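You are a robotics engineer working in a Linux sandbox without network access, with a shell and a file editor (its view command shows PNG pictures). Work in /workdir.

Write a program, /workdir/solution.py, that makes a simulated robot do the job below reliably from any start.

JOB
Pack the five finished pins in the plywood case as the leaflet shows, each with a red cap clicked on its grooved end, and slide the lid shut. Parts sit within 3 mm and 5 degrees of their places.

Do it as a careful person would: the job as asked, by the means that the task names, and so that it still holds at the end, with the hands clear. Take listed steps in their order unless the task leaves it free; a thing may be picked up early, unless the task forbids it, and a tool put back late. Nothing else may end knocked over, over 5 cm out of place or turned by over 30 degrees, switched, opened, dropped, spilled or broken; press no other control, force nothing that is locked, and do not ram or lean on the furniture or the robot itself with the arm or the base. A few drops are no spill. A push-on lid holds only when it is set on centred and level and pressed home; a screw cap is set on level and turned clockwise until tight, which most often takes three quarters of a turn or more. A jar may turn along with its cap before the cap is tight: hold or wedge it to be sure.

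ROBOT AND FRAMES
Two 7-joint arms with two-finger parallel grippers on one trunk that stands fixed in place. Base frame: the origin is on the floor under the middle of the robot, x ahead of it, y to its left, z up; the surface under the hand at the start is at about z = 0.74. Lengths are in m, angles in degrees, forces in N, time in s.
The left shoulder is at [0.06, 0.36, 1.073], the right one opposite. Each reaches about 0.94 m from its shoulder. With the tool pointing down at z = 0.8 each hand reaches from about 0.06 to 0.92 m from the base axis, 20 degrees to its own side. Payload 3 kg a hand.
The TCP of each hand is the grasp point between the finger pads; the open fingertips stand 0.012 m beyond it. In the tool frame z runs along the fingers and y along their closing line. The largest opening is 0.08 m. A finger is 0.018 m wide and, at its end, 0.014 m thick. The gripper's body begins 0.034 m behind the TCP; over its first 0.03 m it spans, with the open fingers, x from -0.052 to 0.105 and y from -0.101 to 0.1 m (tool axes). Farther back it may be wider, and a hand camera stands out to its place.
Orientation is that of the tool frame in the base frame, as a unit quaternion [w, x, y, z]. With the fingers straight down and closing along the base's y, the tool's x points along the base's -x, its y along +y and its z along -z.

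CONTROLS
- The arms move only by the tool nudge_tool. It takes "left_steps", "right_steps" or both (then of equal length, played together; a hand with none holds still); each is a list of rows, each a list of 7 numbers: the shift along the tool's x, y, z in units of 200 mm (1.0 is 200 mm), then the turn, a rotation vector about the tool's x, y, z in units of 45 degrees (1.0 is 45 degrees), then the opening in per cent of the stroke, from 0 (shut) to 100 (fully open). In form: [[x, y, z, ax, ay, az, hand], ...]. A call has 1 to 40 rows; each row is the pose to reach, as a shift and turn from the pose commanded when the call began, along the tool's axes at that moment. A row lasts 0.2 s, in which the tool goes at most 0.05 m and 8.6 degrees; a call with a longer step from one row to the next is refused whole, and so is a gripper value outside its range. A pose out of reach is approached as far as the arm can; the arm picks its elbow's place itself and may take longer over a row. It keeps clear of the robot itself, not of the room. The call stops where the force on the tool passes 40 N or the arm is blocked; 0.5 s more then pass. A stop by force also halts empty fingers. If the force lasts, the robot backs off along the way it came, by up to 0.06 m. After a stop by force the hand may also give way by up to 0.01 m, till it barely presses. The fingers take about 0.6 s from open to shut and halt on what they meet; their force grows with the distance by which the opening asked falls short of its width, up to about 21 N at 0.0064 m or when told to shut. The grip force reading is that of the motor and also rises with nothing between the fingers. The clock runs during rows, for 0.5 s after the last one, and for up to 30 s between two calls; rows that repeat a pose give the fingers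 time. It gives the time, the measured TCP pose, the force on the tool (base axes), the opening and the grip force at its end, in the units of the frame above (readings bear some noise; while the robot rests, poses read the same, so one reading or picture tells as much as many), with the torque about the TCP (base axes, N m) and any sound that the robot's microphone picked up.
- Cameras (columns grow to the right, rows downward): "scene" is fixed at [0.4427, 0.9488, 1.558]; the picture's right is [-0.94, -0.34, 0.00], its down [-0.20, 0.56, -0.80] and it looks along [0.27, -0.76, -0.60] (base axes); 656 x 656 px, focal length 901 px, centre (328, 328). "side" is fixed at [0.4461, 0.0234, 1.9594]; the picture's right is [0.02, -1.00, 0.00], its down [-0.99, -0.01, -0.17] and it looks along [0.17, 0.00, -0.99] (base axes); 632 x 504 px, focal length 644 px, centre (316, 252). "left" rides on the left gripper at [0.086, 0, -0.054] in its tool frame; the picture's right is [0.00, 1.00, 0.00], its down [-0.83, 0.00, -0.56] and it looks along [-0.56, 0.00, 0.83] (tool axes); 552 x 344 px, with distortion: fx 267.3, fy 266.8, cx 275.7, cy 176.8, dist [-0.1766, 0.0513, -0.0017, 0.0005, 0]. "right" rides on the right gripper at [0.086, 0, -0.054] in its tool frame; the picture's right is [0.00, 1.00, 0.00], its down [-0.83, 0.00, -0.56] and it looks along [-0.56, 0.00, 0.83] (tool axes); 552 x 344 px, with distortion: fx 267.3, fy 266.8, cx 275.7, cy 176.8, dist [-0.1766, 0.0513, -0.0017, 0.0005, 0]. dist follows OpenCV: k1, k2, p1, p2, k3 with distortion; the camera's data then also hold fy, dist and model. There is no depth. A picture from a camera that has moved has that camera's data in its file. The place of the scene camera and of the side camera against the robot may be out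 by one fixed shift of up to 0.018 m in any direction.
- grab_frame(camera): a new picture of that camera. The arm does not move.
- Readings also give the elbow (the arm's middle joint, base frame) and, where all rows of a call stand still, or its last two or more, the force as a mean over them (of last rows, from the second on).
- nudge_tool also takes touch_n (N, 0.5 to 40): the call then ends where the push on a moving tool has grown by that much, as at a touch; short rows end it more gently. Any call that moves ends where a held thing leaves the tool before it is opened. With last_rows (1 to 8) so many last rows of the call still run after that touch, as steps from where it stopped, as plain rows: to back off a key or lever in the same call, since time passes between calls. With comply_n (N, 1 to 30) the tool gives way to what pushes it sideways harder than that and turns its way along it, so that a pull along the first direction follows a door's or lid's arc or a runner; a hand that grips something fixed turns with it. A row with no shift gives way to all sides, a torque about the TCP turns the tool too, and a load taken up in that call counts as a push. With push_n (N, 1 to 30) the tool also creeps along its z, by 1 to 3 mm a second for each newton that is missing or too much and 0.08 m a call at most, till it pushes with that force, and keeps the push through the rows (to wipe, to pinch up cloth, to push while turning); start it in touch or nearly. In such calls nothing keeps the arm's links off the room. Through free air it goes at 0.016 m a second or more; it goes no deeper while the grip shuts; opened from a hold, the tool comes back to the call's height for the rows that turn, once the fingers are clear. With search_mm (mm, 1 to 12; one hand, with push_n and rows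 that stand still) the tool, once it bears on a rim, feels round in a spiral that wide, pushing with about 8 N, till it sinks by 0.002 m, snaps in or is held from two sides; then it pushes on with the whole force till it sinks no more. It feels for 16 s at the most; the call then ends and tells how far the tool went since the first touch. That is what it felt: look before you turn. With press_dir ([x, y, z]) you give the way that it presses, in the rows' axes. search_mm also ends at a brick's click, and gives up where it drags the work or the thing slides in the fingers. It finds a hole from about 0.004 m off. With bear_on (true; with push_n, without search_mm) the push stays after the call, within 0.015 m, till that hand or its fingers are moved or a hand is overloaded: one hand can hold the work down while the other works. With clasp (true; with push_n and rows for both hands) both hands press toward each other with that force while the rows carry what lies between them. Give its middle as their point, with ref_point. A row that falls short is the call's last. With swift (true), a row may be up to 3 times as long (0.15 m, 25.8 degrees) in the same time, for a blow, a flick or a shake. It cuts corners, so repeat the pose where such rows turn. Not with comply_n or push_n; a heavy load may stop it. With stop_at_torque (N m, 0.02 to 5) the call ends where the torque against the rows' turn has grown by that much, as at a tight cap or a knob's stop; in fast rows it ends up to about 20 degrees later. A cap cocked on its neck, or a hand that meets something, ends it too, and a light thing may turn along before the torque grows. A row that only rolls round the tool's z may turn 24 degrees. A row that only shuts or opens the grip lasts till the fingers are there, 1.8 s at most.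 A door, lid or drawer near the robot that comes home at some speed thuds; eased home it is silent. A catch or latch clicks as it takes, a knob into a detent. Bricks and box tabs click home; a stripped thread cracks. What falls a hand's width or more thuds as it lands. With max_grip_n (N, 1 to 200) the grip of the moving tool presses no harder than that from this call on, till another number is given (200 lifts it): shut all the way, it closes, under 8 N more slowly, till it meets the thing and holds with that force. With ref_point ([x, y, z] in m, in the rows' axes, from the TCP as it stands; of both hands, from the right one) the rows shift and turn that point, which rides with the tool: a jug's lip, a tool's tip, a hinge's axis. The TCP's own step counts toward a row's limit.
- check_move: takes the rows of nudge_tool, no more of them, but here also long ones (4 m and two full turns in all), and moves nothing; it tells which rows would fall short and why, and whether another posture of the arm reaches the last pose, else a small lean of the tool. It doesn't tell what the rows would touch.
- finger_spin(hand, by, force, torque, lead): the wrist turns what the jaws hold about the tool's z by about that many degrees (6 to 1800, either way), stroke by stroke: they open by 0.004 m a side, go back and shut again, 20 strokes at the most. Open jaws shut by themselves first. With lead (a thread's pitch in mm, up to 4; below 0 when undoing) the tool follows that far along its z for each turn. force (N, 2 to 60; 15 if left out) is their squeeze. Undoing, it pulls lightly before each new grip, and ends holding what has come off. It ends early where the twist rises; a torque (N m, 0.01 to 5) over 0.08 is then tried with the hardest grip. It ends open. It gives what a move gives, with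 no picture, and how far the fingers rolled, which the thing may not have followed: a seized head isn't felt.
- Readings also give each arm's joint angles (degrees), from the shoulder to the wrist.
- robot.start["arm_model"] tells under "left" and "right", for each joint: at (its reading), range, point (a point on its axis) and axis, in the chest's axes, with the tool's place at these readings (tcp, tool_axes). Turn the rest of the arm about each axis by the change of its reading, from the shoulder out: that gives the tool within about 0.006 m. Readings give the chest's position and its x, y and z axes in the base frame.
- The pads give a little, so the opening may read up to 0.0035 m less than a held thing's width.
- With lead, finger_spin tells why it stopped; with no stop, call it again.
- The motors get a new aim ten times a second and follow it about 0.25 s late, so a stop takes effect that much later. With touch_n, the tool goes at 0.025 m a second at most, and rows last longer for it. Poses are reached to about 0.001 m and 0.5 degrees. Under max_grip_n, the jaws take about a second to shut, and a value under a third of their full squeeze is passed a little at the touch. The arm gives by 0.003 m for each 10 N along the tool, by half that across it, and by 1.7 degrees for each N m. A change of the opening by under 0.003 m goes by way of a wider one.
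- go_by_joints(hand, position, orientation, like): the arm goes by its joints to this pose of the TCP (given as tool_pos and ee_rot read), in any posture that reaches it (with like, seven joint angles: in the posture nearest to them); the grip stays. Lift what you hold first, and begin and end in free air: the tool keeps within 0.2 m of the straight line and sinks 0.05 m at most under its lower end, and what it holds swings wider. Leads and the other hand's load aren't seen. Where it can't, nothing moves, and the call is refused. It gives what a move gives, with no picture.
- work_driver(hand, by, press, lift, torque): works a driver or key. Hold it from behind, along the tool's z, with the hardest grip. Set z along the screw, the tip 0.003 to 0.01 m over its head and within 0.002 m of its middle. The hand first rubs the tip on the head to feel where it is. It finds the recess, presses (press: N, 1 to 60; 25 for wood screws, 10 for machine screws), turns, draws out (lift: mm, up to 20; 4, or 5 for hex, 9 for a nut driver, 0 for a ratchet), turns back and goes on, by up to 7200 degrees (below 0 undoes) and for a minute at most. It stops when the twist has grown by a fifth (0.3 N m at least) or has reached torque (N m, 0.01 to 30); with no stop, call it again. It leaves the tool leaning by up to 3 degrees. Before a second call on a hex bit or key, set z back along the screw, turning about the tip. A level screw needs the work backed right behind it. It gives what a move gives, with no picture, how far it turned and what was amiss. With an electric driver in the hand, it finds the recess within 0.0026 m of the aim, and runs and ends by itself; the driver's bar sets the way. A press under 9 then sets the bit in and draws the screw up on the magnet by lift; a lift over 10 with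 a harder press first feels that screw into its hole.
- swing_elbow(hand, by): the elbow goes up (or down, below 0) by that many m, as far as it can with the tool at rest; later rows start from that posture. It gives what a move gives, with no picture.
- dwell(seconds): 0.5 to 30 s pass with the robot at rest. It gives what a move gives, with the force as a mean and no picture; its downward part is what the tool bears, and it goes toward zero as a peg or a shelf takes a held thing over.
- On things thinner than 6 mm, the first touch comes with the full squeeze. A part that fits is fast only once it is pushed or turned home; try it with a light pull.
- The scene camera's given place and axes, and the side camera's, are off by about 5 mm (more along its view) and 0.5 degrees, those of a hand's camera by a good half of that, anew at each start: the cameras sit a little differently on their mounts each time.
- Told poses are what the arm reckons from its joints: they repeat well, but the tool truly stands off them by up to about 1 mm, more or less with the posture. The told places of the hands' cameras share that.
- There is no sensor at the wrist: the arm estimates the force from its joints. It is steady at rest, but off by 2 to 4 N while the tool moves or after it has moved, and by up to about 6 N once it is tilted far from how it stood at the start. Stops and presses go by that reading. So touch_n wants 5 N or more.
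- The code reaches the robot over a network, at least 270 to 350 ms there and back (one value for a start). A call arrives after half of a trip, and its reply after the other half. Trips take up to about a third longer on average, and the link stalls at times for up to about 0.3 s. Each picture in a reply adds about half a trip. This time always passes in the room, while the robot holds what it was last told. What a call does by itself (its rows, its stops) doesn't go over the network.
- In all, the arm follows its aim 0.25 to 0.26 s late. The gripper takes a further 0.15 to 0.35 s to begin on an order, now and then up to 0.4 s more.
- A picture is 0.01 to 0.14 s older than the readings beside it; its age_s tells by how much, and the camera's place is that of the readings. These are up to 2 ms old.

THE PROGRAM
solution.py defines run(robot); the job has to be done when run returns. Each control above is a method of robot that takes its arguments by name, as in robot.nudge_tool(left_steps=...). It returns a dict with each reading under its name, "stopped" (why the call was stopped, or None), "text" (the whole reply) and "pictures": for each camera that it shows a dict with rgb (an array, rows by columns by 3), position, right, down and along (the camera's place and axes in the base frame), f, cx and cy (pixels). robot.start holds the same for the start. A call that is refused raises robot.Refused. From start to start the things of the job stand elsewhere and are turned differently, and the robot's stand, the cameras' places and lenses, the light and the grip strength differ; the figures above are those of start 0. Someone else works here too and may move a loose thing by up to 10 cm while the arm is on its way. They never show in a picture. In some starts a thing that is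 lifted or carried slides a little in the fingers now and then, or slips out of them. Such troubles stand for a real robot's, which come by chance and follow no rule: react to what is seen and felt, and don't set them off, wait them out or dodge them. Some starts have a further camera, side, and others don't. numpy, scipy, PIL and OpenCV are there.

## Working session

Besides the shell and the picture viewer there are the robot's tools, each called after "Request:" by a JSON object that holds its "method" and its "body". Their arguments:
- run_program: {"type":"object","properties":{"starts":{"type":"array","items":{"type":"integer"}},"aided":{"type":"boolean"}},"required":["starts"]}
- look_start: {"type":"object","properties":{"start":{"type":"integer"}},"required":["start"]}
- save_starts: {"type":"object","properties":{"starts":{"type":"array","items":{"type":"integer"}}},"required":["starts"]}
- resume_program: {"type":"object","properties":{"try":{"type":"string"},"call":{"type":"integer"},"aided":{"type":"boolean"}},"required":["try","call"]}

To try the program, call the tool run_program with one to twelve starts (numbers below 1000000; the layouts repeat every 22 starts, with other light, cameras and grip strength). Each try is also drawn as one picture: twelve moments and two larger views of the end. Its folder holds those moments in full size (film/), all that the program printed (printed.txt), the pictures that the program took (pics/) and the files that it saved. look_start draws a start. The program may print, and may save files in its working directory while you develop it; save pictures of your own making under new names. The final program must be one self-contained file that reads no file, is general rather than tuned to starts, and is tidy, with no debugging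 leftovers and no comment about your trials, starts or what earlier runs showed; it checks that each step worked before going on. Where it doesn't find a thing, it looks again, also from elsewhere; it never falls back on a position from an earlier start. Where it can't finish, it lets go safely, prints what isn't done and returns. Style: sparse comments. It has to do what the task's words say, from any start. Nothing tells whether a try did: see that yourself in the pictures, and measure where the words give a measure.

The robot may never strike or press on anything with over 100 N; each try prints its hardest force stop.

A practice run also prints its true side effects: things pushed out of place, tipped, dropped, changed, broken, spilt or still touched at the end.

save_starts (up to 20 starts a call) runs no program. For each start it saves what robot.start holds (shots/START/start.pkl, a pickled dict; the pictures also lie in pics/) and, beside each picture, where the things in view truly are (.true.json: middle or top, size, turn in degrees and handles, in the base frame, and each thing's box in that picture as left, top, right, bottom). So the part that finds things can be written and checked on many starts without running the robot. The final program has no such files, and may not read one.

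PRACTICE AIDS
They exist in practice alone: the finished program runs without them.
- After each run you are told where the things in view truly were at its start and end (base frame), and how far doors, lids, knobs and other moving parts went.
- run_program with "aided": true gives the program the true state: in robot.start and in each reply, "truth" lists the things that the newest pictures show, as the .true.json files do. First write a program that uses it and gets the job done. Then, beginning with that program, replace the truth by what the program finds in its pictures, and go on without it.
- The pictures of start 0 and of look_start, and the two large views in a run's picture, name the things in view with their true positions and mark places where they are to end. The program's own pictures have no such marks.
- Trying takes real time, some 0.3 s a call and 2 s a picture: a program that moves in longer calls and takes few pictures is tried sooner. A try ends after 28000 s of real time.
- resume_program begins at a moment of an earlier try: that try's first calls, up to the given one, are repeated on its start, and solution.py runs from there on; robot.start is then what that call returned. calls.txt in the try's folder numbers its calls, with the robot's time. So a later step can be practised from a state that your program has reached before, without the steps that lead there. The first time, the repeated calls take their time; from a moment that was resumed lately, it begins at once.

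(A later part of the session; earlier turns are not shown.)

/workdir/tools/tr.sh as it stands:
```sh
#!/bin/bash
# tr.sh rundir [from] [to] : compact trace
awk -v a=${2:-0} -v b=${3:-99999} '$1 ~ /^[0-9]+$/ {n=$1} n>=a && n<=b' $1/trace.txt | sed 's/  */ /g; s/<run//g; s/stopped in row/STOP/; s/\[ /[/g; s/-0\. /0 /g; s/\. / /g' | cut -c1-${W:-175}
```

```bash
cd /workdir; W=190 tools/tr.sh runs/058_start270 289 375 | head -120
```

```text
292 617.0 l travel<go<look_round [792.6 251.8 259.5] yaw 0.1 [0.1 0.1] w 80.0 F [0.9 -1.3 1.9] q 8 40 1 71 -1 70 9 
293 LOOK l look_round<hunt<account drift [0.2 -0.4 -0.2]
294 621.6 l travel<go<look_round [835.6 306.9 259.8] yaw -75.0 [-0.2 0 ] w 80.0 F [0.6 -1.7 2.3] q -2 51 12 52 -9 78 -68 
295 LOOK l look_round<hunt<account drift [-0.1 -0.1 -0.3]
296 625.9 l travel<go<look_round [815.7 288.6 259.8] yaw -149.9 [0.3 -0.2] w 80.0 F [0.2 -1.2 1.8] q -8 46 23 62 -18 74 -137 
297 LOOK l look_round<hunt<account drift [-0.4 0.3 0.1]
 fit confirm<look_round<hunt block [765.7 246 0 0 0 6.2] d [-0.1 -0.1 0 0 0 0 ] 0.99 
 STRAY black comb [853.4 251.7 770 ] found 5s
 fit hunt<account black comb [997.1 234.6 0 0 0 24.8] d [0 0 0 0 0 0.] 0.94 
298 637.0 l travel<go<look_round [821 234.9 135.4] yaw -0.3 [-0.3 0.1] w 80.0 F [1.6 -1.5 0.5] q 10 55 -1 63 1 62 8 
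299 LOOK l look_round<hunt<account drift [0 -0.2 0 ]
300 640.8 l travel<go<look_round [842.4 264.1 135 ] yaw -74.7 [0.2 0 ] w 80.0 F [-1.5 -1.1 0.7] q 2 61 10 53 -10 67 -64 
301 LOOK l look_round<hunt<account drift [-0.4 -0.4 -0.1]
302 645.0 l travel<go<look_round [833.9 254.9 134.8] yaw -150.0 [0.3 -0.2] w 80.0 F [0.8 -1.3 0.6] q -4 60 21 57 -20 66 -134 
303 LOOK l look_round<hunt<account drift [-0.3 0.1 -0.3]
 fit confirm<look_round<hunt block [765 246.6 0 0 0 6.3] d [-0.6 0.7 0 0 0 0.1] 0.97 
 STRAY black comb [997.1 234.6 770 ] found 5s
 fit hunt<account black comb [997.3 235 0 0 0 24.9] d [0 0 0 0 0 -0.] 0.87 
 SNAP 303 black comb 8
304 658.2 l travel<go<grasp [718.5 -30.2 95.4] yaw -90.1 [-0.1 -8 ] w 32.2 F [0.1 0 1.8] q 23 53 11 75 -18 46 -49 
305 LOOK l confirm<grasp<take drift [-0.2 -0.3 -0.5]
 fit confirm<grasp<take black comb [727.1 -48.4 27 0 0 0 ] d [0.2 -1.9 0 0 0 0 ] 0.78 
306 660.6 l grasp<take<fish [722.4 -31.9 73.1] yaw -90.1 [-0.1 -8 ] w 32.2 F [-0.1 -1.5 1.4] q 24 56 11 73 -18 46 -49 
307 662.7 l grasp<take<fish [726 -31.9 46.1] yaw -90.1 [-0.1 -8 ] w 32.2 F [-1.1 -0.9 0 ] q 24 60 10 70 -18 44 -49 
308 664.1 l set_jaws<close_on<grasp [726 -32.4 46.5] yaw -90.1 [0.2 -7.7] w 11.2 F [1.4 -2.1 0.8] q 24 60 10 70 -18 45 -49 
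309 665.7 l lift<take<fish [726 -32.6 86.4] yaw -90.1 [0.2 -8.1] w 11.2 F [0.8 -1.1 -2.5] q 24 56 11 72 -18 47 -50 
310 673.4 l travel<go<put_down [626.7 226.2 38.9] yaw 59.8 [0 0.3] w 11.0 F [2 -1.9 -2.8] q 26 35 -12 118 15 29 63 
311 675.4 l put_down<fish<tackle [627 225.8 19.5] yaw 60.2 [0.1 -0.1] w 11.0 F [1.9 -1.8 1.4] q 26 38 -11 117 16 26 63 
312 676.9 l set_jaws<let_go<put_down [626.8 225.8 18.4] yaw 60.3 [0.1 -0.1] w 21.1 F [1.3 -1.8 1.1] q 26 38 -11 117 16 26 63 
313 678.6 l let_go<put_down<fish [626.8 226.4 58.7] yaw 60.3 [0.1 -0.1] w 21.1 F [0 -0.4 -0.3] q 27 32 -13 119 14 30 64 
314 684.7 l travel<go<grasp [590.2 163.5 118 ] yaw -94.0 [31.5 -17.2] w 32.2 F [-1 -1.8 1 ] q 36 24 -9 121 -48 46 -28 
315 687.1 l travel<go<grasp [585.5 153.9 55.2] yaw -119.9 [36.7 -21.2] w 32.2 F [-1.4 -2.3 -0.7] q 38 34 -8 118 -58 47 -41 
316 LOOK l confirm<grasp<take drift [-0.4 -0.1 -0.3]
 fit confirm<grasp<take black comb [634.3 237.5 0 0 0 -29.6] d [0.6 -2.5 0 0 0 0.4] 0.89 
317 689.4 l grasp<take<fish [592.4 163.9 39 ] yaw -119.6 [36.6 -20.6] w 32.2 F [-2.2 -1.6 0.4] q 36 36 -8 116 -58 46 -41 
318 691.4 l grasp<take<fish [601.7 179.5 18.6] yaw -119.7 [36.6 -20.6] w 32.2 F [-2.6 -3.4 -0.3] q 37 40 -10 115 -59 43 -40 
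319 693.0 l set_jaws<close_on<grasp [601.7 179.5 18.6] yaw -119.6 [36.6 -20.6] w 11.4 F [-2.4 -3.7 -0.2] q 37 40 -10 115 -59 42 -40 
320 694.6 l lift<take<fish [601 179.6 58.2] yaw -119.6 [36.6 -20.6] w 11.4 F [-2.5 -2.2 -0.5] q 36 34 -10 118 -58 45 -44 
321 697.8 l travel<go<hover [852.7 205.1 126.2] yaw -165.0 [10.8 -40.6] w 11.4 F [-1.2 -1.4 -1.2] q 12 51 -3 82 -61 17 -100 
322 LOOK l hover<fish<tackle drift [-0.6 0.2 -0.3]
 fit check_load<hover<fish black comb [916.7 222 108.7 -0.3 0.2 -74.8] d [1.3 0.3 -0.7 0.3 -0.2 -0.1] 0.92 
 fit confirm<hover<fish black comb [996.9 235 0 0 0 25 ] d [-0.4 0.2 0 0 0 0.1] 0.97 
323 700.9 l fish<tackle<fetch [891.9 208.1 94 ] yaw -165.3 [6.6 -24.8] w 11.4 F [0.1 -0.8 -0.6] q 2 66 16 58 -40 39 -132 
324 707.9 l fish<tackle<fetch [776.2 177.3 65 ] yaw -165.3 [6 -24.] w 11.4 F [1.6 -1.9 -2.6] q 5 49 10 93 -49 24 -112 
325 709.9 l fish<tackle<fetch [775.7 176.6 115.4] yaw -165.2 [6 -24.] w 11.4 F [-0.6 -0.9 -0.2] q 3 43 13 95 -46 27 -116 
326 713.6 l travel<go<put_down [602.3 181.5 36 ] yaw -119.7 [36.5 -21.1] w 11.4 F [-3.1 -1.6 -2.6] q 30 36 -4 116 -63 46 -39 
327 715.5 l put_down<fish<tackle [602.2 181.6 19.2] yaw -120.1 [36.1 -21.3] w 11.4 F [-1.9 -3 2.3] q 30 39 -4 115 -64 45 -38 
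328 718.0 l set_jaws<let_go<put_down [602.3 181.6 19.3] yaw -120.1 [36.2 -21.3] w 21.4 F [-2.1 -3.4 -0.5] q 30 39 -4 115 -64 45 -38 
329 719.8 l let_go<put_down<fish [587.8 159 47.3] yaw -120.1 [36.2 -21.3] w 21.4 F [-0.6 -1.9 0.3] q 32 35 -2 117 -62 48 -39 
 SNAP 329 hunt black comb
330 726.0 l travel<go<look_round [792.9 204.3 258.9] yaw -0.1 [0.1 0.2] w 79.7 F [0.6 -0.8 0 ] q 15 42 -5 67 3 71 10 
331 LOOK l look_round<hunt<account drift [-0.1 -0.2 0.1]
332 730.0 l travel<go<look_round [830.5 260.7 259.7] yaw -74.6 [-0.1 0.1] w 79.7 F [0.9 -0.4 1 ] q 4 51 6 52 -5 78 -65 
333 LOOK l look_round<hunt<account drift [-0.3 -0.3 -0.6]
334 734.3 l travel<go<look_round [809.8 246.7 259.4] yaw -150.3 [0.1 -0.2] w 79.7 F [1.1 -3.7 -1 ] q -3 45 19 63 -14 73 -136 
335 LOOK l look_round<hunt<account drift [-0.5 0.1 -0.2]
 fit confirm<look_round<hunt block [765.6 246.2 0 0 0 6.3] d [0.5 -0.5 0 0 0 0 ] 0.98 
 fit confirm<look_round<hunt black comb [634.7 239.2 0 0 0 -30.2] d [0.2 -0.8 0 0 0 -0.5] 0.95 
 STRAY black comb [880.9 204.1 770 ] found 5s
 fit hunt<account<fetch black comb [900.9 209.3 7.5 13.1 -98 11.2] d [0 0 0 0 0 0.] 0.81 
336 746.3 l travel<go<look_round [820.6 207.7 134.8] yaw 0.1 [0.1 -0.1] w 79.7 F [-0.3 -0.8 1.1] q 14 56 -5 61 5 63 10 
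337 LOOK l look_round<hunt<account drift [0 -0.2 -0.1]
338 750.7 l travel<go<look_round [840.3 236.1 134.3] yaw -74.9 [0 0.3] w 79.7 F [0.3 -1.1 -0.7] q 6 62 7 51 -6 68 -64 
339 LOOK l look_round<hunt<account drift [-0.3 -0.1 -0.1]
340 755.2 l travel<go<look_round [829.3 230 135.2] yaw -150.0 [0.3 -0.1] w 79.7 F [-1.1 -2.5 1 ] q 1 58 16 58 -15 65 -135 
341 LOOK l look_round<hunt<account drift [-0.5 -0.1 -0.4]
 fit confirm<look_round<hunt block [764.9 246.7 0 0 0 6.3] d [-0.6 0.6 0 0 0 0 ] 0.98 
 STRAY black comb [892.8 207.1 770 ] found 5s
 fit hunt<account<fetch black comb [900.9 209.4 6.8 11.9 -89.6 11.9] d [0 0 0 0 0 0.] 0.88 
 SNAP 341 tackle black comb
342 767.8 l travel<go<drag [886.4 253.8 51.5] yaw -180.2 [0 -15.1] w 0.0 F [-1.4 -1.8 0.3] q -1 72 17 50 -24 45 -163 
343 770.9 l drag<tackle<fetch [886.1 254 26.9] yaw -180.2 [0 -15.1] w 0.0 F [-0.2 -2.2 0.2] q -1 76 17 47 -24 45 -164 STOP 11 (left hand): the force on the tool changed by as much as was ask
344 774.4 l drag<tackle<fetch [844.6 294.3 26.6] yaw -180.2 [-0.1 -15.4] w 0.0 F [0.5 -2.6 7.1] q -7 63 16 72 -26 33 -161 
345 776.2 l drag<tackle<fetch [843.8 295.7 61.4] yaw -180.2 [0 -15.1] w 0.0 F [-1.7 -1.3 -1.7] q -8 59 17 75 -26 35 -162 
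 SNAP 345 hunt black comb
346 782.8 l travel<go<look_round [800.1 256.3 260.5] yaw -25.4 [0.6 -2.1] w 79.8 F [1.2 -2.5 0.1] q 8 39 0 72 0 67 -17 
347 785.0 l travel<go<look_round [793 249.3 259.5] yaw 0.2 [-0.2 0.3] w 79.8 F [0.3 -1.8 0.6] q 11 40 -4 70 3 70 7 
348 LOOK l look_round<hunt<account drift [-0.1 0 0 ]
349 789.6 l travel<go<look_round [835.2 305 260 ] yaw -74.9 [0.2 -0.1] w 79.8 F [1.1 -1 -0.9] q 0 51 7 52 -6 77 -69 
350 LOOK l look_round<hunt<account drift [-0.3 -0.1 -0.3]
351 793.9 l travel<go<look_round [816.1 286.9 259.4] yaw -150.2 [-0.1 0.1] w 79.8 F [0.5 -2.5 0.3] q -6 46 19 62 -14 74 -139 
352 LOOK l look_round<hunt<account drift [-0.5 -0.2 -0.3]
 fit confirm<look_round<hunt block [765.8 246.2 0 0 0 6.2] d [0.8 -0.6 0 0 0 0 ] 0.99 
 fit confirm<look_round<hunt black comb [634.8 238.1 0 0 0 -30.3] d [0.6 -0.8 0 0 0 -0.1] 0.94 
 STRAY black comb [850.3 249.6 770 ] found 5s
 fit hunt<account<fetch black comb [859.1 250.5 5.9 11.3 -88.6 12.2] d [0 0 0 0 0 -0.] 0.80 
353 805.7 l travel<go<look_round [821 248.4 134.8] yaw -0.2 [0 0.1] w 79.8 F [-0.1 -3 0.3] q 13 54 -7 64 6 62 6 
354 LOOK l look_round<hunt<account drift [0.1 -0.2 0.1]
355 809.8 l travel<go<look_round [842.3 277 135.3] yaw -74.7 [0.1 -0.1] w 79.8 F [0.6 -0.2 1 ] q 3 60 5 54 -5 66 -67 
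356 LOOK l look_round<hunt<account drift [-0.2 -0.3 -0.3]
357 814.1 l travel<go<look_round [836.3 268.5 134.8] yaw -150.1 [0 -0.] w 79.8 F [0.1 -1.3 0.5] q -3 59 17 57 -16 66 -137 
358 LOOK l look_round<hunt<account drift [-0.4 0.4 -0.1]
 fit confirm<look_round<hunt block [765.3 246.5 0 0 0 6.3] d [-0.5 0.4 0 0 0 0.1] 0.97 
 fit confirm<look_round<hunt black comb [634.7 238.7 0 0 0 -30.2] d [-0.3 0.4 0 0 0 0.1] 0.95 
 STRAY black comb [850.9 248.3 770 ] found 5s
 fit hunt<account<fetch black comb [859 250.5 6.8 12.2 -90.2 11.9] d [0 0 0 0 0 0.] 0.86 
 SNAP 358 tackle black comb
359 823.9 l travel<go<rake [819.1 252.9 86.2] yaw -164.9 [7.7 -29.2] w 79.8 F [-0.1 -2.8 -0.3] q 6 49 0 90 -42 17 -120 
360 LOOK l rake<tackle<fetch drift [-0.3 0.4 -0.3]
361 LOOK l confirm<rake<tackle drift [0 0 0.]
 fit confirm<rake<tackle black comb [858.8 250.1 6.8 12.1 -90.2 11.8] d [0 -0.4 0.2 -0.1 0 0 ] 0.81 
362 828.0 l rake<tackle<fetch [867 252.6 43.1] yaw -165.0 [8.1 -28.9] w 79.8 F [-0.7 -1.3 -0.2] q 5 62 3 72 -39 22 -126 
363 829.8 l rake<tackle<fetch [867.3 252.7 21.4] yaw -164.3 [8.1 -29.2] w 79.8 F [-0.1 -1.8 0.5] q 5 66 2 70 -39 20 -125 
364 837.4 l rake<tackle<fetch [708.9 227.9 22.2] yaw -180.9 [-0.5 -30.1] w 79.8 F [-0.2 -2.7 1.3] q 22 47 -18 110 -53 -9 -114 
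365 840.0 l rake<tackle<fetch [664.7 227.8 91.8] yaw -180.8 [-0.3 -30 ] w 79.8 F [-0.8 -1.7 -0.5] q 24 33 -20 123 -58 -7 -111 
366 LOOK l confirm<rake<tackle drift [0 0.2 -0.3]
 fit confirm<rake<tackle black comb [704.2 226.9 6.8 -0.5 -90.8 -0.7] d [0 -0.8 0 0 0 0 ] 0.88 
 SNAP 366 tackle black comb
367 845.5 l travel<go<grasp [695 211.5 64.5] yaw -90.6 [0.3 -0.8] w 26.6 F [-0.6 -1.4 1.1] q 8 39 5 103 -6 37 -74 
368 LOOK l confirm<grasp<take drift [-0.4 0 -0.2]
 fit confirm<grasp<take black comb [704.7 226.8 6.8 -0.7 -90.8 -0.9] d [0 -0.1 -0.5 -0.3 0 0 ] 0.90 
369 847.8 l grasp<take<tackle [694.6 211.2 45.2] yaw -91.3 [0.2 -0.7] w 26.6 F [0.8 -3.3 2.3] q 8 42 5 103 -7 35 -74 STOP 3 (left hand): the force on the tool passed its limit at 40 N (the r
##### Setback: the left arm did not get there (STOP 3 (left hand): the force on the tool passed its limit at 40 N (the readings are from after the stop); the commanded pose is now the measur
370 848.9 l set_jaws<let_go<draw_back [695 211.4 45.3] yaw -91.1 [0.2 -0.9] w 26.6 F [1.7 -3.1 1 ] q 8 42 5 103 -7 35 -74 
371 850.5 l let_go<draw_back [694.3 211.8 75.1] yaw -91.1 [0.2 -0.9] w 26.6 F [1.4 -1.1 0.9] q 8 38 6 104 -6 38 -74 
372 852.5 l rise<draw_back [694.9 211.4 224.8] yaw -91.1 [0.2 -0.9] w 26.6 F [1.3 -0.7 1.6] q 6 24 8 102 -4 53 -75 
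 SNAP 372 hunt black comb
373 856.9 l travel<go<look_round [639.4 226.9 260.2] yaw -0.2 [0.1 -0.1] w 79.8 F [0.9 -0.5 1 ] q 14 12 -2 114 0 54 12 
374 LOOK l look_round<hunt<account drift [0.1 -0.5 0 ]
375 860.8 l travel<go<look_round [680.8 282.3 259.2] yaw -74.8 [0 0.3] w 79.8 F [1 -1.9 0.6] q 3 18 4 106 -2 57 -67 
```

View /workdir/runs/058_start270/film.png

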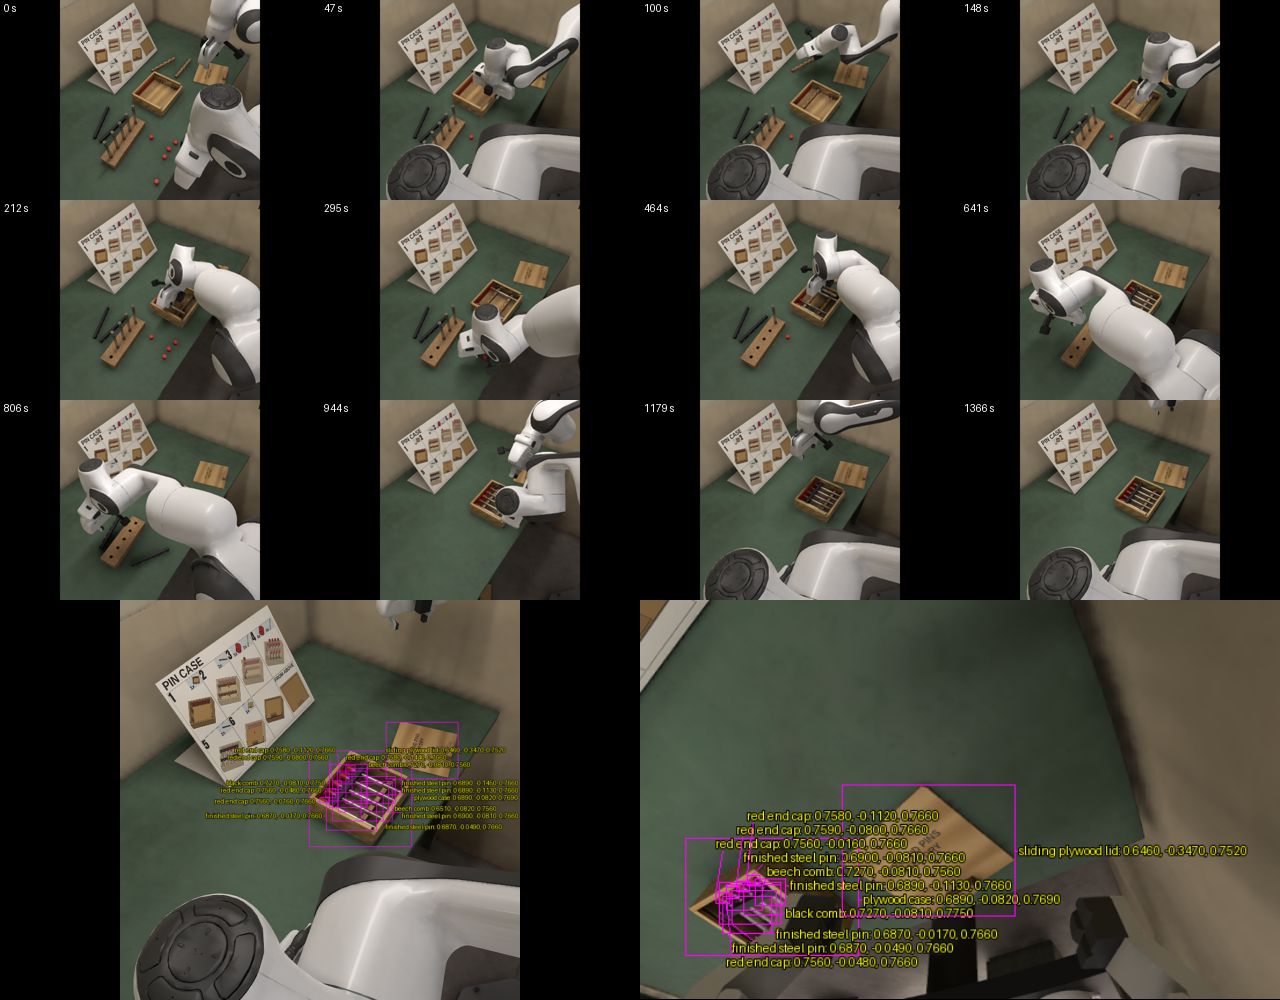

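```bash
cd /workdir; cat src/g_plans.py
```

```text
# ---------------------------------------------------------------- plans

Hold = namedtuple('Hold', 'cost tool opening load')
Grasp = namedtuple('Grasp', 'merit arm thing hold')
HOOK_DEPTH, HOOK_GAP, SKEW_PULL, ROD_SLOPE = 6.5, 2.5, 32.0, 17.0
PIN_GRIP = shift(z=7) @ turn(y=90) @ shift(z=-82)
BY_END, LAST_NOTCH, AWKWARD = 1.5 * PITCH, 2 * PITCH - 8, 40.0


def across(arm, x, y, z):
    """The tool pointing down, closing along x, with its camera on the arm's own side."""
    return shift(x, y, z) @ turn(z=-90 * arm.sign) @ DOWN


def comb_load(arm, kind, offset=PITCH / 2, side=0):
    shape = SHAPES[kind]
    width, height = shape.size[[2, 0] if side % 180 else [0, 2]]
    grip = inv(shape.middle @ turn(y=side) @ across(arm, 0, offset * arm.sign, height / 2 + 2))
    return Load(kind, grip, width, not side and offset != BY_END, bool(side) and offset == BY_END)


def leaned(load, lean):
    """The load with the hand leaning along it, about the lower edge of the fingertips."""
    edge, slight = shift(9.5 * np.sign(lean), 0, 12), abs(lean) < 15
    return Load(load.kind, edge @ turn(y=lean) @ inv(edge) @ load.grip, load.width, load.handy and slight, load.pass_on and slight)


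def holds(arm, kind):
    """Ways to hold a thing, with the open tool's pose in its frame. A rod is a black comb that is held to reach with."""
    if kind == 'cap':
        for yaw, side, opening in product((*range(-180, 180, 15), -172, -8, 8, 172), (0, 12, -12, *range(30, 331, 15)), (38, 27)):
            tool = shift(z=9) @ turn(z=yaw) @ turn(y=side) @ DOWN @ shift(z=-8)
            cost = abs(yaw + 15) / 60 + abs(side) / 3 if side < 15 else 15 + side / 5
            yield Hold(cost + 2 * (opening < 30), tool, opening, Load(kind, inv(tool), 17.0, side < 15 and arm.sign > 0))
        for lean, way, slide in product(range(-30, 31, 15), (90, -90), (0, 4, -4)):
            by_ends = shift(z=9) @ turn(z=lean) @ turn(y=90) @ DOWN @ turn(z=way) @ shift(slide, 0, -8)
            yield Hold(60 + abs(lean) / 5 + abs(slide), by_ends, 28, Load(kind, inv(by_ends), 18.0, False))
    elif kind == 'capped pin':
        for flip, slide, lean in product((0, 180), (0, 7, 14, -14, 28, -28, 42), (0, 12, -12, -30, -42)):
            load = leaned(Load(kind, turn(z=flip) @ shift(x=slide) @ PIN_GRIP, 12.0, not flip and 0 <= slide <= 14), lean)
            for roll, opening in product((0, 9, -9, 18, -18, 30, -30), (34, 24, 19)):
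                cost = 10 * (not load.handy) + abs(slide - 5) / 5 + abs(lean) / 5 + abs(roll) / 6 + (34 - opening) / 5
                yield Hold(cost, turn(z=roll) @ inv(load.grip), opening, load)
    elif kind in SEATS:
        for side, offset, lean in product((0, 90, -90, 180), (PITCH / 2, BY_END, -PITCH / 2), (0, -30, -42)):
            load = leaned(comb_load(arm, kind, offset, side), lean)
            cost = AWKWARD - lean / 5 if lean else 15 + 15 * (offset != BY_END) if side else 5 * (offset < 0) + 16 * (offset == BY_END)
            for flip, roll, wider in product((0, 180), (0, 4, -4, 8, -8), (20, 9)):
                tool = turn(z=flip) @ inv(load.grip) @ moved(ORIGIN, (0, 0, 0, roll, 0, 0), shift(z=8))
                yield Hold(cost + abs(roll) / 3 + 2 * (wider < 10), tool, load.width + wider, load)
    elif kind == 'rod':
        load = leaned(comb_load(arm, 'black comb', -LAST_NOTCH), -42)
        load.grip = load.grip @ shift(z=4)
        for flip in (0, 180):
            yield Hold(0, turn(z=flip) @ inv(load.grip), 32, load)
    else:
        x, z, opening, width = {'case': (-83.6, 48, 32, 8.75), 'lid': (HANDLE_X, 20, 40, 16.0)}[kind]
        yield Hold(0, across(arm, x, 0, z), opening, Load(kind, inv(across(arm, x, 0, z)), width))


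@lru_cache(None)
def ranked_holds(arm, kind):
    return sorted(holds(arm, kind), key=lambda hold: hold.cost)


def best_grasp(arm, thing, obstacles, shunned=(), use=None):
    """The roomiest grasp in reach, or None. Tool poses that have failed are shunned."""
    best = None
    for hold in ranked_holds(arm, use or thing.kind):
        if best and 10 - hold.cost <= best.merit:
            break
        tool = thing.pose @ hold.tool
        if abs(tool[2, 1]) > 0.5 or not arm.reaches(tool) or over_table(tool, hold.opening) < 0.5:
            continue
        room = min(clearance(tool @ shift(z=-back), hold.opening, obstacles) for back in (0, 20))
        merit = min(room, 10) - hold.cost - 6 * sum(np.all(gaps(tool, pose) < 8) for pose in shunned)
        if room > 1 and (not best or merit > best.merit):
            best = Grasp(merit, arm, thing, hold)
    return best


def pin_release(y):
    """Where a pin is let go. By the walls the hand leans inward, and the pin rolls down the notch."""
    outer = np.sign(y) * (abs(y) > 1.5 * PITCH)
    return shift(0, -3.5 * outer, 2 + 2 * abs(outer)) @ pin_seat(y) @ turn(z=18 * outer)


def work_tools(left, right):
    """The poses, in the case's frame, that ask most of each arm."""
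    return ([(left, pin_release(y) @ inv(PIN_GRIP)) for y in NOTCHES[:4]]
            + [(arm, shift(SLOT_X, 0, SEATS[kind]) @ inv(comb_load(arm, kind).grip))
               for arm, kind in ((left, 'black comb'), (right, 'beech comb'))])


def workable(bench, tools, pose, slack=0.0):
    if abs(heading(pose)) > 25 + slack or any(arm.stretch(pose @ tool) > EASY_STRETCH - 4 + slack for arm, tool in tools):
        return False
    pins = np.concatenate([np.zeros((0, 3))] + [pin.cloud() for pin in bench.pins()])
    return all(clearance(pose @ tool, 16, pins) >= 14 - slack for _, tool in tools)


def in_the_way(things, start, end, margin=6):
    """The things that hinder the case's slide or would be boxed in by it."""
    size, way = SHAPES['case'].size, [slid(start, end, part) for part in (0.2, 0.4, 0.6, 0.8)]
    return [thing for thing in things if any(covers(pose, size, thing.cloud(), margin) for pose in way)
            or covers(end, size, thing.cloud(), margin + (36 if thing.kind == 'cap' else 4))]


def work_place(bench, tools):
    """Where both arms reach all of the case, and the things that have to make way."""
    case, best = bench.one('case'), (1e4, None, None)
    others = [thing for thing in bench.loose if thing is not case]
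    places = [on_table(*place) for place in product(range(630, 731, 10), range(-120, 61, 10), range(-24, 25, 6))]
    efforts = [np.abs(untwist(inv(pose) @ case.pose)) @ [0.25, 0.5, 0, 0, 0, 1.5] for pose in places]
    for effort, pose in sorted(zip(efforts, places), key=lambda pair: pair[0]):
        if effort < best[0] and workable(bench, tools, pose):
            blockers = in_the_way(others, case.pose, pose)
            cost = effort + sum({'block': 1e4, 'lid': 200}.get(thing.kind, 60) for thing in blockers)
            best = min(best, (cost, pose, blockers), key=lambda plan: plan[0])
    if best[1] is None:
        raise Setback('there is no room for the case within reach')
    return best[1:]


def place_apart(arm, thing, bench):
    """A place for the case that leaves more room round a thing beside it; or None."""
    case, hold = bench.one('case'), next(holds(arm, 'case'))
    others = [other for other in bench.loose if other not in (case, thing)]

    def room(pose):
        return min(135.0, (np.abs(apply(inv(pose), thing.cloud())) - case.shape.size / 2)[:, :2].max(1).min())

    def serves(pose):
        return (room(pose) > room(case.pose) + 25 and room(slid(case.pose, pose, 0.2)) > room(case.pose)
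                and 625 < pose[0, 3] < 800 and arm.reaches(pose @ hold.tool) and not in_the_way(others, case.pose, pose))

    if covers(case.pose, case.shape.size, thing.middle()[:3, 3], 0):
        return None
    places = [shift(x, y) @ case.pose for x, y in product(range(-100, 101, 10), repeat=2)]
    return max(filter(serves, places), key=lambda pose: room(pose) - apart(pose, case.pose) / 4, default=None)


def attitudes(load):
    """Orientations of the tool for putting a load down, with their costs: level, and right side up if it can."""
    for azimuth, pitch in product(range(-180, 180, 15), (0, 12, -12, 30, 42, 54)):
        tool = pitched(azimuth, pitch)
        pose = tool @ load.grip
        if load.kind == 'cap':
            cost = 20 * np.degrees(np.arccos(pose[2, 2].clip(-1, 1))) + (0 if pitch < 15 else abs(azimuth - 30))
        elif load.kind == 'capped pin':
            cost = 900 * abs(pose[2, 2]) + 90 * abs(pose[1, 2])
        else:
            cost = 900 * abs(pose[2, 1]) + (abs(heading(pose)) if load.kind == 'lid' else 60 * abs(pose[0, 1]))
        yield cost + abs(pitch), tool


def free_spot(bench, arm, case_goal, use=None):
    """The tool's pose that leaves its load out of the case's way, if possible where it can be taken in a better hold."""
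    load, obstacles = arm.load, np.r_[bench.cloud(), Thing('case', case_goal).cloud()]
    taken, tall = cKDTree(obstacles[:, :2]), cKDTree(obstacles[obstacles[:, 2] > TABLE + 45, :2])

    def promising(part):
        if part.kind == 'cap':
            return load.handy or tall.query(part.middle()[:2, 3])[0] > 115
        grasp = best_grasp(arm, Thing(part.kind, squared(part.kind, part.pose, 12)), obstacles, use=use)
        return grasp and (use or grasp.hold.load.handy or grasp.hold.load.pass_on)

    spots = grid(range(560, 831, 15), range(-60 if load.kind == 'cap' else -480, 481, 15)).reshape(-1, 2)
    plans = [(cost + np.linalg.norm(spot - arm.tool[:2, 3]) + 12 * max(0.0, 45 - room), spot, tool)
             for cost, tool in sorted(attitudes(load), key=lambda pair: pair[0])[:24]
             for spot, room in zip(spots, taken.query(spots)[0]) if room > 22]
    for (margin, choosy), (_, spot, tool) in product(((30, True), (15, True), (15, False)), sorted(plans, key=lambda plan: plan[0])):
        part = Thing(load.kind, tool @ load.grip)
        tool = shift(*spot - part.middle()[:2, 3], TABLE - part.lowest()) @ tool
        tool = raised(tool, max(0.0, 1 - over_table(tool, load.width + 10)))
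        part.pose = tool @ load.grip
        if (part.cloud()[:, 0].min() > 545 and taken.query(part.cloud()[:, :2])[0].min() > margin
                and (tool[2, 2] < -0.7 or spot[0] < 610) and arm.reaches(tool, EASY_STRETCH)
                and not in_the_way([part], bench.one('case').pose, case_goal, 12) and clearance(tool, 38, obstacles) > 5
                and (not choosy or promising(part))):
            return tool
    raise Setback(f'there is no room for the {load.kind}')


def meeting(giver, taker):
    """The two tools' poses and the taker's load for passing a comb on, a quarter turn nearer to a hold from the top."""
    kind, plans = giver.load.kind, []
    for yaw, side, flip in product((0, 180), (0, 90, -90), (0, 180)):
        giving = turn(x=-45 * giver.sign) @ turn(z=yaw) @ DOWN
        giving = shift(*np.array([580, 0, TABLE + 190]) - (giving @ giver.load.grip)[:3, 3]) @ giving
        load = comb_load(taker, kind, BY_END, side)
        taking = giving @ giver.load.grip @ turn(z=flip) @ inv(load.grip)
        if taking[2, 2] < -0.5 and taking[1, 2] * giver.sign > 0.5 and apart(giving, taking) > BY_END:
            plans.append((abs(side), giving, taking, load))
    return min(plans, key=lambda plan: plan[0])[1:]


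def footing(bar):
    """The frame on the table under a comb or a lying pin, with y along it."""
    along = bar.pose[:, 2 if bar.kind == 'capped pin' else 1]
    return on_table(*bar.middle()[:2, 3], bearing(along) % 180 - 90)


def hook(bar, along, skew, pitch, gap=0.0):
    """Open fingers swung forward, their tips behind a bar's top edge; with a skew, only the farther one."""
    back, _, top = apply(inv(footing(bar)), bar.cloud()).max(0) if bar.kind in SEATS else (5, 0, 11)
    edge = footing(bar) @ shift(back + gap, along, top)
    return edge @ pitched(skew, pitch) @ shift(9, -40 * np.sign(skew), HOOK_DEPTH / np.cos(np.radians(pitch)) - 12)


def best_hook(arm, bar, obstacles):
    """The easiest hook, or None. At a pitch over 42 degrees the wrist would come down on things."""
    spots = (-12, 12, -48, 48) if bar.kind == 'beech comb' else (0, -12, 12, -28, 28, -48, 48, -64, 64)
    ways = [*product((0, -16, 16, -28, 28), [0], (30, 36, 42)), *product(spots, (-20, 20, -28, 28, -36, 36), (36, 42))]
    plans = []
    for along, skew, pitch in ways:
        tool = hook(bar, along, skew, pitch, HOOK_GAP)
        if arm.stretch(tool) <= FULL_STRETCH and arm.inward(tool) < 27 and clearance(tool, 80, obstacles) > 0.5:
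            strain = max(0.0, arm.stretch(tool) - EASY_STRETCH) ** 2 / 8 + max(0.0, arm.inward(tool) - 10)
            plans.append((strain + abs(along) * (0.7 if skew else 0.15) + abs(skew) / 3 + pitch / 10, along, skew, pitch))
    return min(plans)[1:] if plans else None


def dragged(bar, move):
    """A bar after a move that is given in its footing."""
    return Thing(bar.kind, footing(bar) @ move @ inv(footing(bar)) @ bar.pose)


def rake_goal(arm, bar, along, obstacles):
    """The move that brings a bar to a near place on the robot's side where it can be grasped; or None."""
    foot, best = footing(bar), (-np.inf, None)
    for x, y, yaw in product(range(10, 161, 5), (0, -20, 20), (0, -8, 8, -16, 16)):
        cost = x / 15 + abs(y) / 20 + abs(yaw) / 10
        if max(abs(y), abs(yaw)) > x / 3 or 10 - cost < best[0]:
            continue
        move = inv(foot) @ shift(-x, y) @ foot @ turn(z=yaw)
        there = dragged(bar, move)
        if covers(foot @ move, (12, 169), obstacles, 4) or clearance(hook(there, along, 0, 30), 80, obstacles) <= 3:
            continue
        grasp = best_grasp(arm, Thing(bar.kind, shift(x=4) @ there.pose), obstacles)
        if grasp and grasp.merit - cost > best[0] and best_grasp(arm, there, obstacles):
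            best = (grasp.merit - cost, move)
    return best[1]


def rake_plan(arm, bar, bench):
    """The hook for a bar on the table and the move that the bar will make; or None."""
    hooked = bar.kind not in ('cap', 'lid') and bar.lowest() < TABLE + 3 and best_hook(arm, bar, bench.cloud())
    if not hooked:
        return None
    along, skew, _ = hooked
    share = SKEW_PULL / (1 + (along / 45) ** 2)
    move = shift(x=-share) @ turn(z=np.degrees(share * along / 45 ** 2)) if skew else rake_goal(arm, bar, along, bench.cloud(bar))
    return None if move is None else (*hooked, move)


def rod_over(arm, bar, skew, slope):
    """The pose of a rod whose last notch lies on a bar's far edge."""
    back, _, top = apply(inv(footing(bar)), bar.cloud()).max(0)
    edge = footing(bar) @ shift(back - 2, 0, top - 5) @ turn(z=skew) @ turn(y=slope)
    return edge @ shift(-LAST_NOTCH) @ turn(z=-90 * arm.sign)


def rod_plan(arm, bar, bench):
    """The rod's skew and the longest pull that has room; or None."""
    obstacles, grip = bench.cloud(bar), next(holds(arm, 'rod')).load.grip
    for length, skew in product(range(120, 39, -20), (0, 10, -10, 20, -20)):
        rod, pull = rod_over(arm, bar, skew, ROD_SLOPE), -length * (footing(bar) @ turn(z=skew))[:3, 0]
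        stations = [shift(*part * pull) @ rod for part in np.linspace(0, 1, 7)]
        if (all(arm.reaches(pose @ inv(grip), FULL_STRETCH - 4) and clearance(pose @ inv(grip), 12, obstacles) > 3
                and SHAPES['black comb'].gap(apply(inv(pose), obstacles)) > 3 for pose in stations)
                and free_run(bar, unit(pull), bench.around(bar)) > length + 20):
            return skew, pull
    return None


def presses(thing):
    """Poses of the shut fingers that bear on top of a thing, the most upright first."""
    along, cloud = thing.pose[:3, 2 if thing.kind == 'capped pin' else 1], thing.cloud()
    for pitch, offset in product((0, 15, 30, 42), [0] if thing.kind == 'cap' else (16, -16, 48, -48)):
        point = thing.middle()[:3, 3] + offset * along
        distances = np.linalg.norm(cloud[:, :2] - point[:2], axis=1)
        point[2] = cloud[distances < distances.min() + 6, 2].max()
        for azimuth in range(0, 360, 15):
            yield at(point, pitched(azimuth, pitch)) @ shift(x=9 * (pitch > 0), z=-12)


def free_run(thing, way, others):
    """How far a thing can slide that way before it meets another or nears the table's edge."""
    steps, sky = np.arange(0, 241, 5), np.array([0, 0, 1e5])
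    points = thing.cloud() + [0, 0, 3] + steps[:, None, None] * way
    points = points.reshape(-1, 3)
    under = np.any([other.shape.hides(apply(inv(other.pose), points), sky @ other.pose[:3, :3]) for other in others], axis=0)
    hindered = (under | ~over_the_table(points, -30)).reshape(len(steps), -1).sum(1)
    return steps[np.argmax(np.r_[hindered[1:] > np.minimum.accumulate(hindered)[:-1], True])]


def drag_plan(arms, thing, bench):
    """The arm, its pose on the thing and the shortest slide after which the thing can be grasped; or None."""
    obstacles, others, slides = bench.cloud(thing), bench.around(thing), []
    starts = [(arm, tool) for tool in presses(thing) for arm in arms
              if arm.reaches(tool, FULL_STRETCH - 4) and clearance(tool, 0, obstacles) > 1.5]
    rolls = thing.shape.turned and abs(thing.pose[2, 2]) < 0.9
    for angle in bearing(thing.pose[:, 2]) + np.array([0, 180, 15, -15, 165, 195]) if rolls else range(0, 360, 15):
        way = turn(z=angle)[:3, 0]
        slides += [(length, way) for length in range(15, free_run(thing, way, others) - 4, 15)]
    for length, way in sorted(slides, key=lambda slide: slide[0]) if starts else ():
        places = [Thing(thing.kind, shift(*(length - back) * way) @ thing.pose) for back in (0, 8)]
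        if any(all(best_grasp(arm, place, obstacles) for place in places) for arm in arms):
            for arm, tool in starts:
                stations = [shift(*part * length * way) @ tool for part in np.linspace(1, 0, length // 15, endpoint=False)]
                if all(arm.reaches(pose, FULL_STRETCH - 4) and clearance(pose, 0, obstacles) > 1.5 for pose in stations):
                    return arm, tool, length * way
    return None
```

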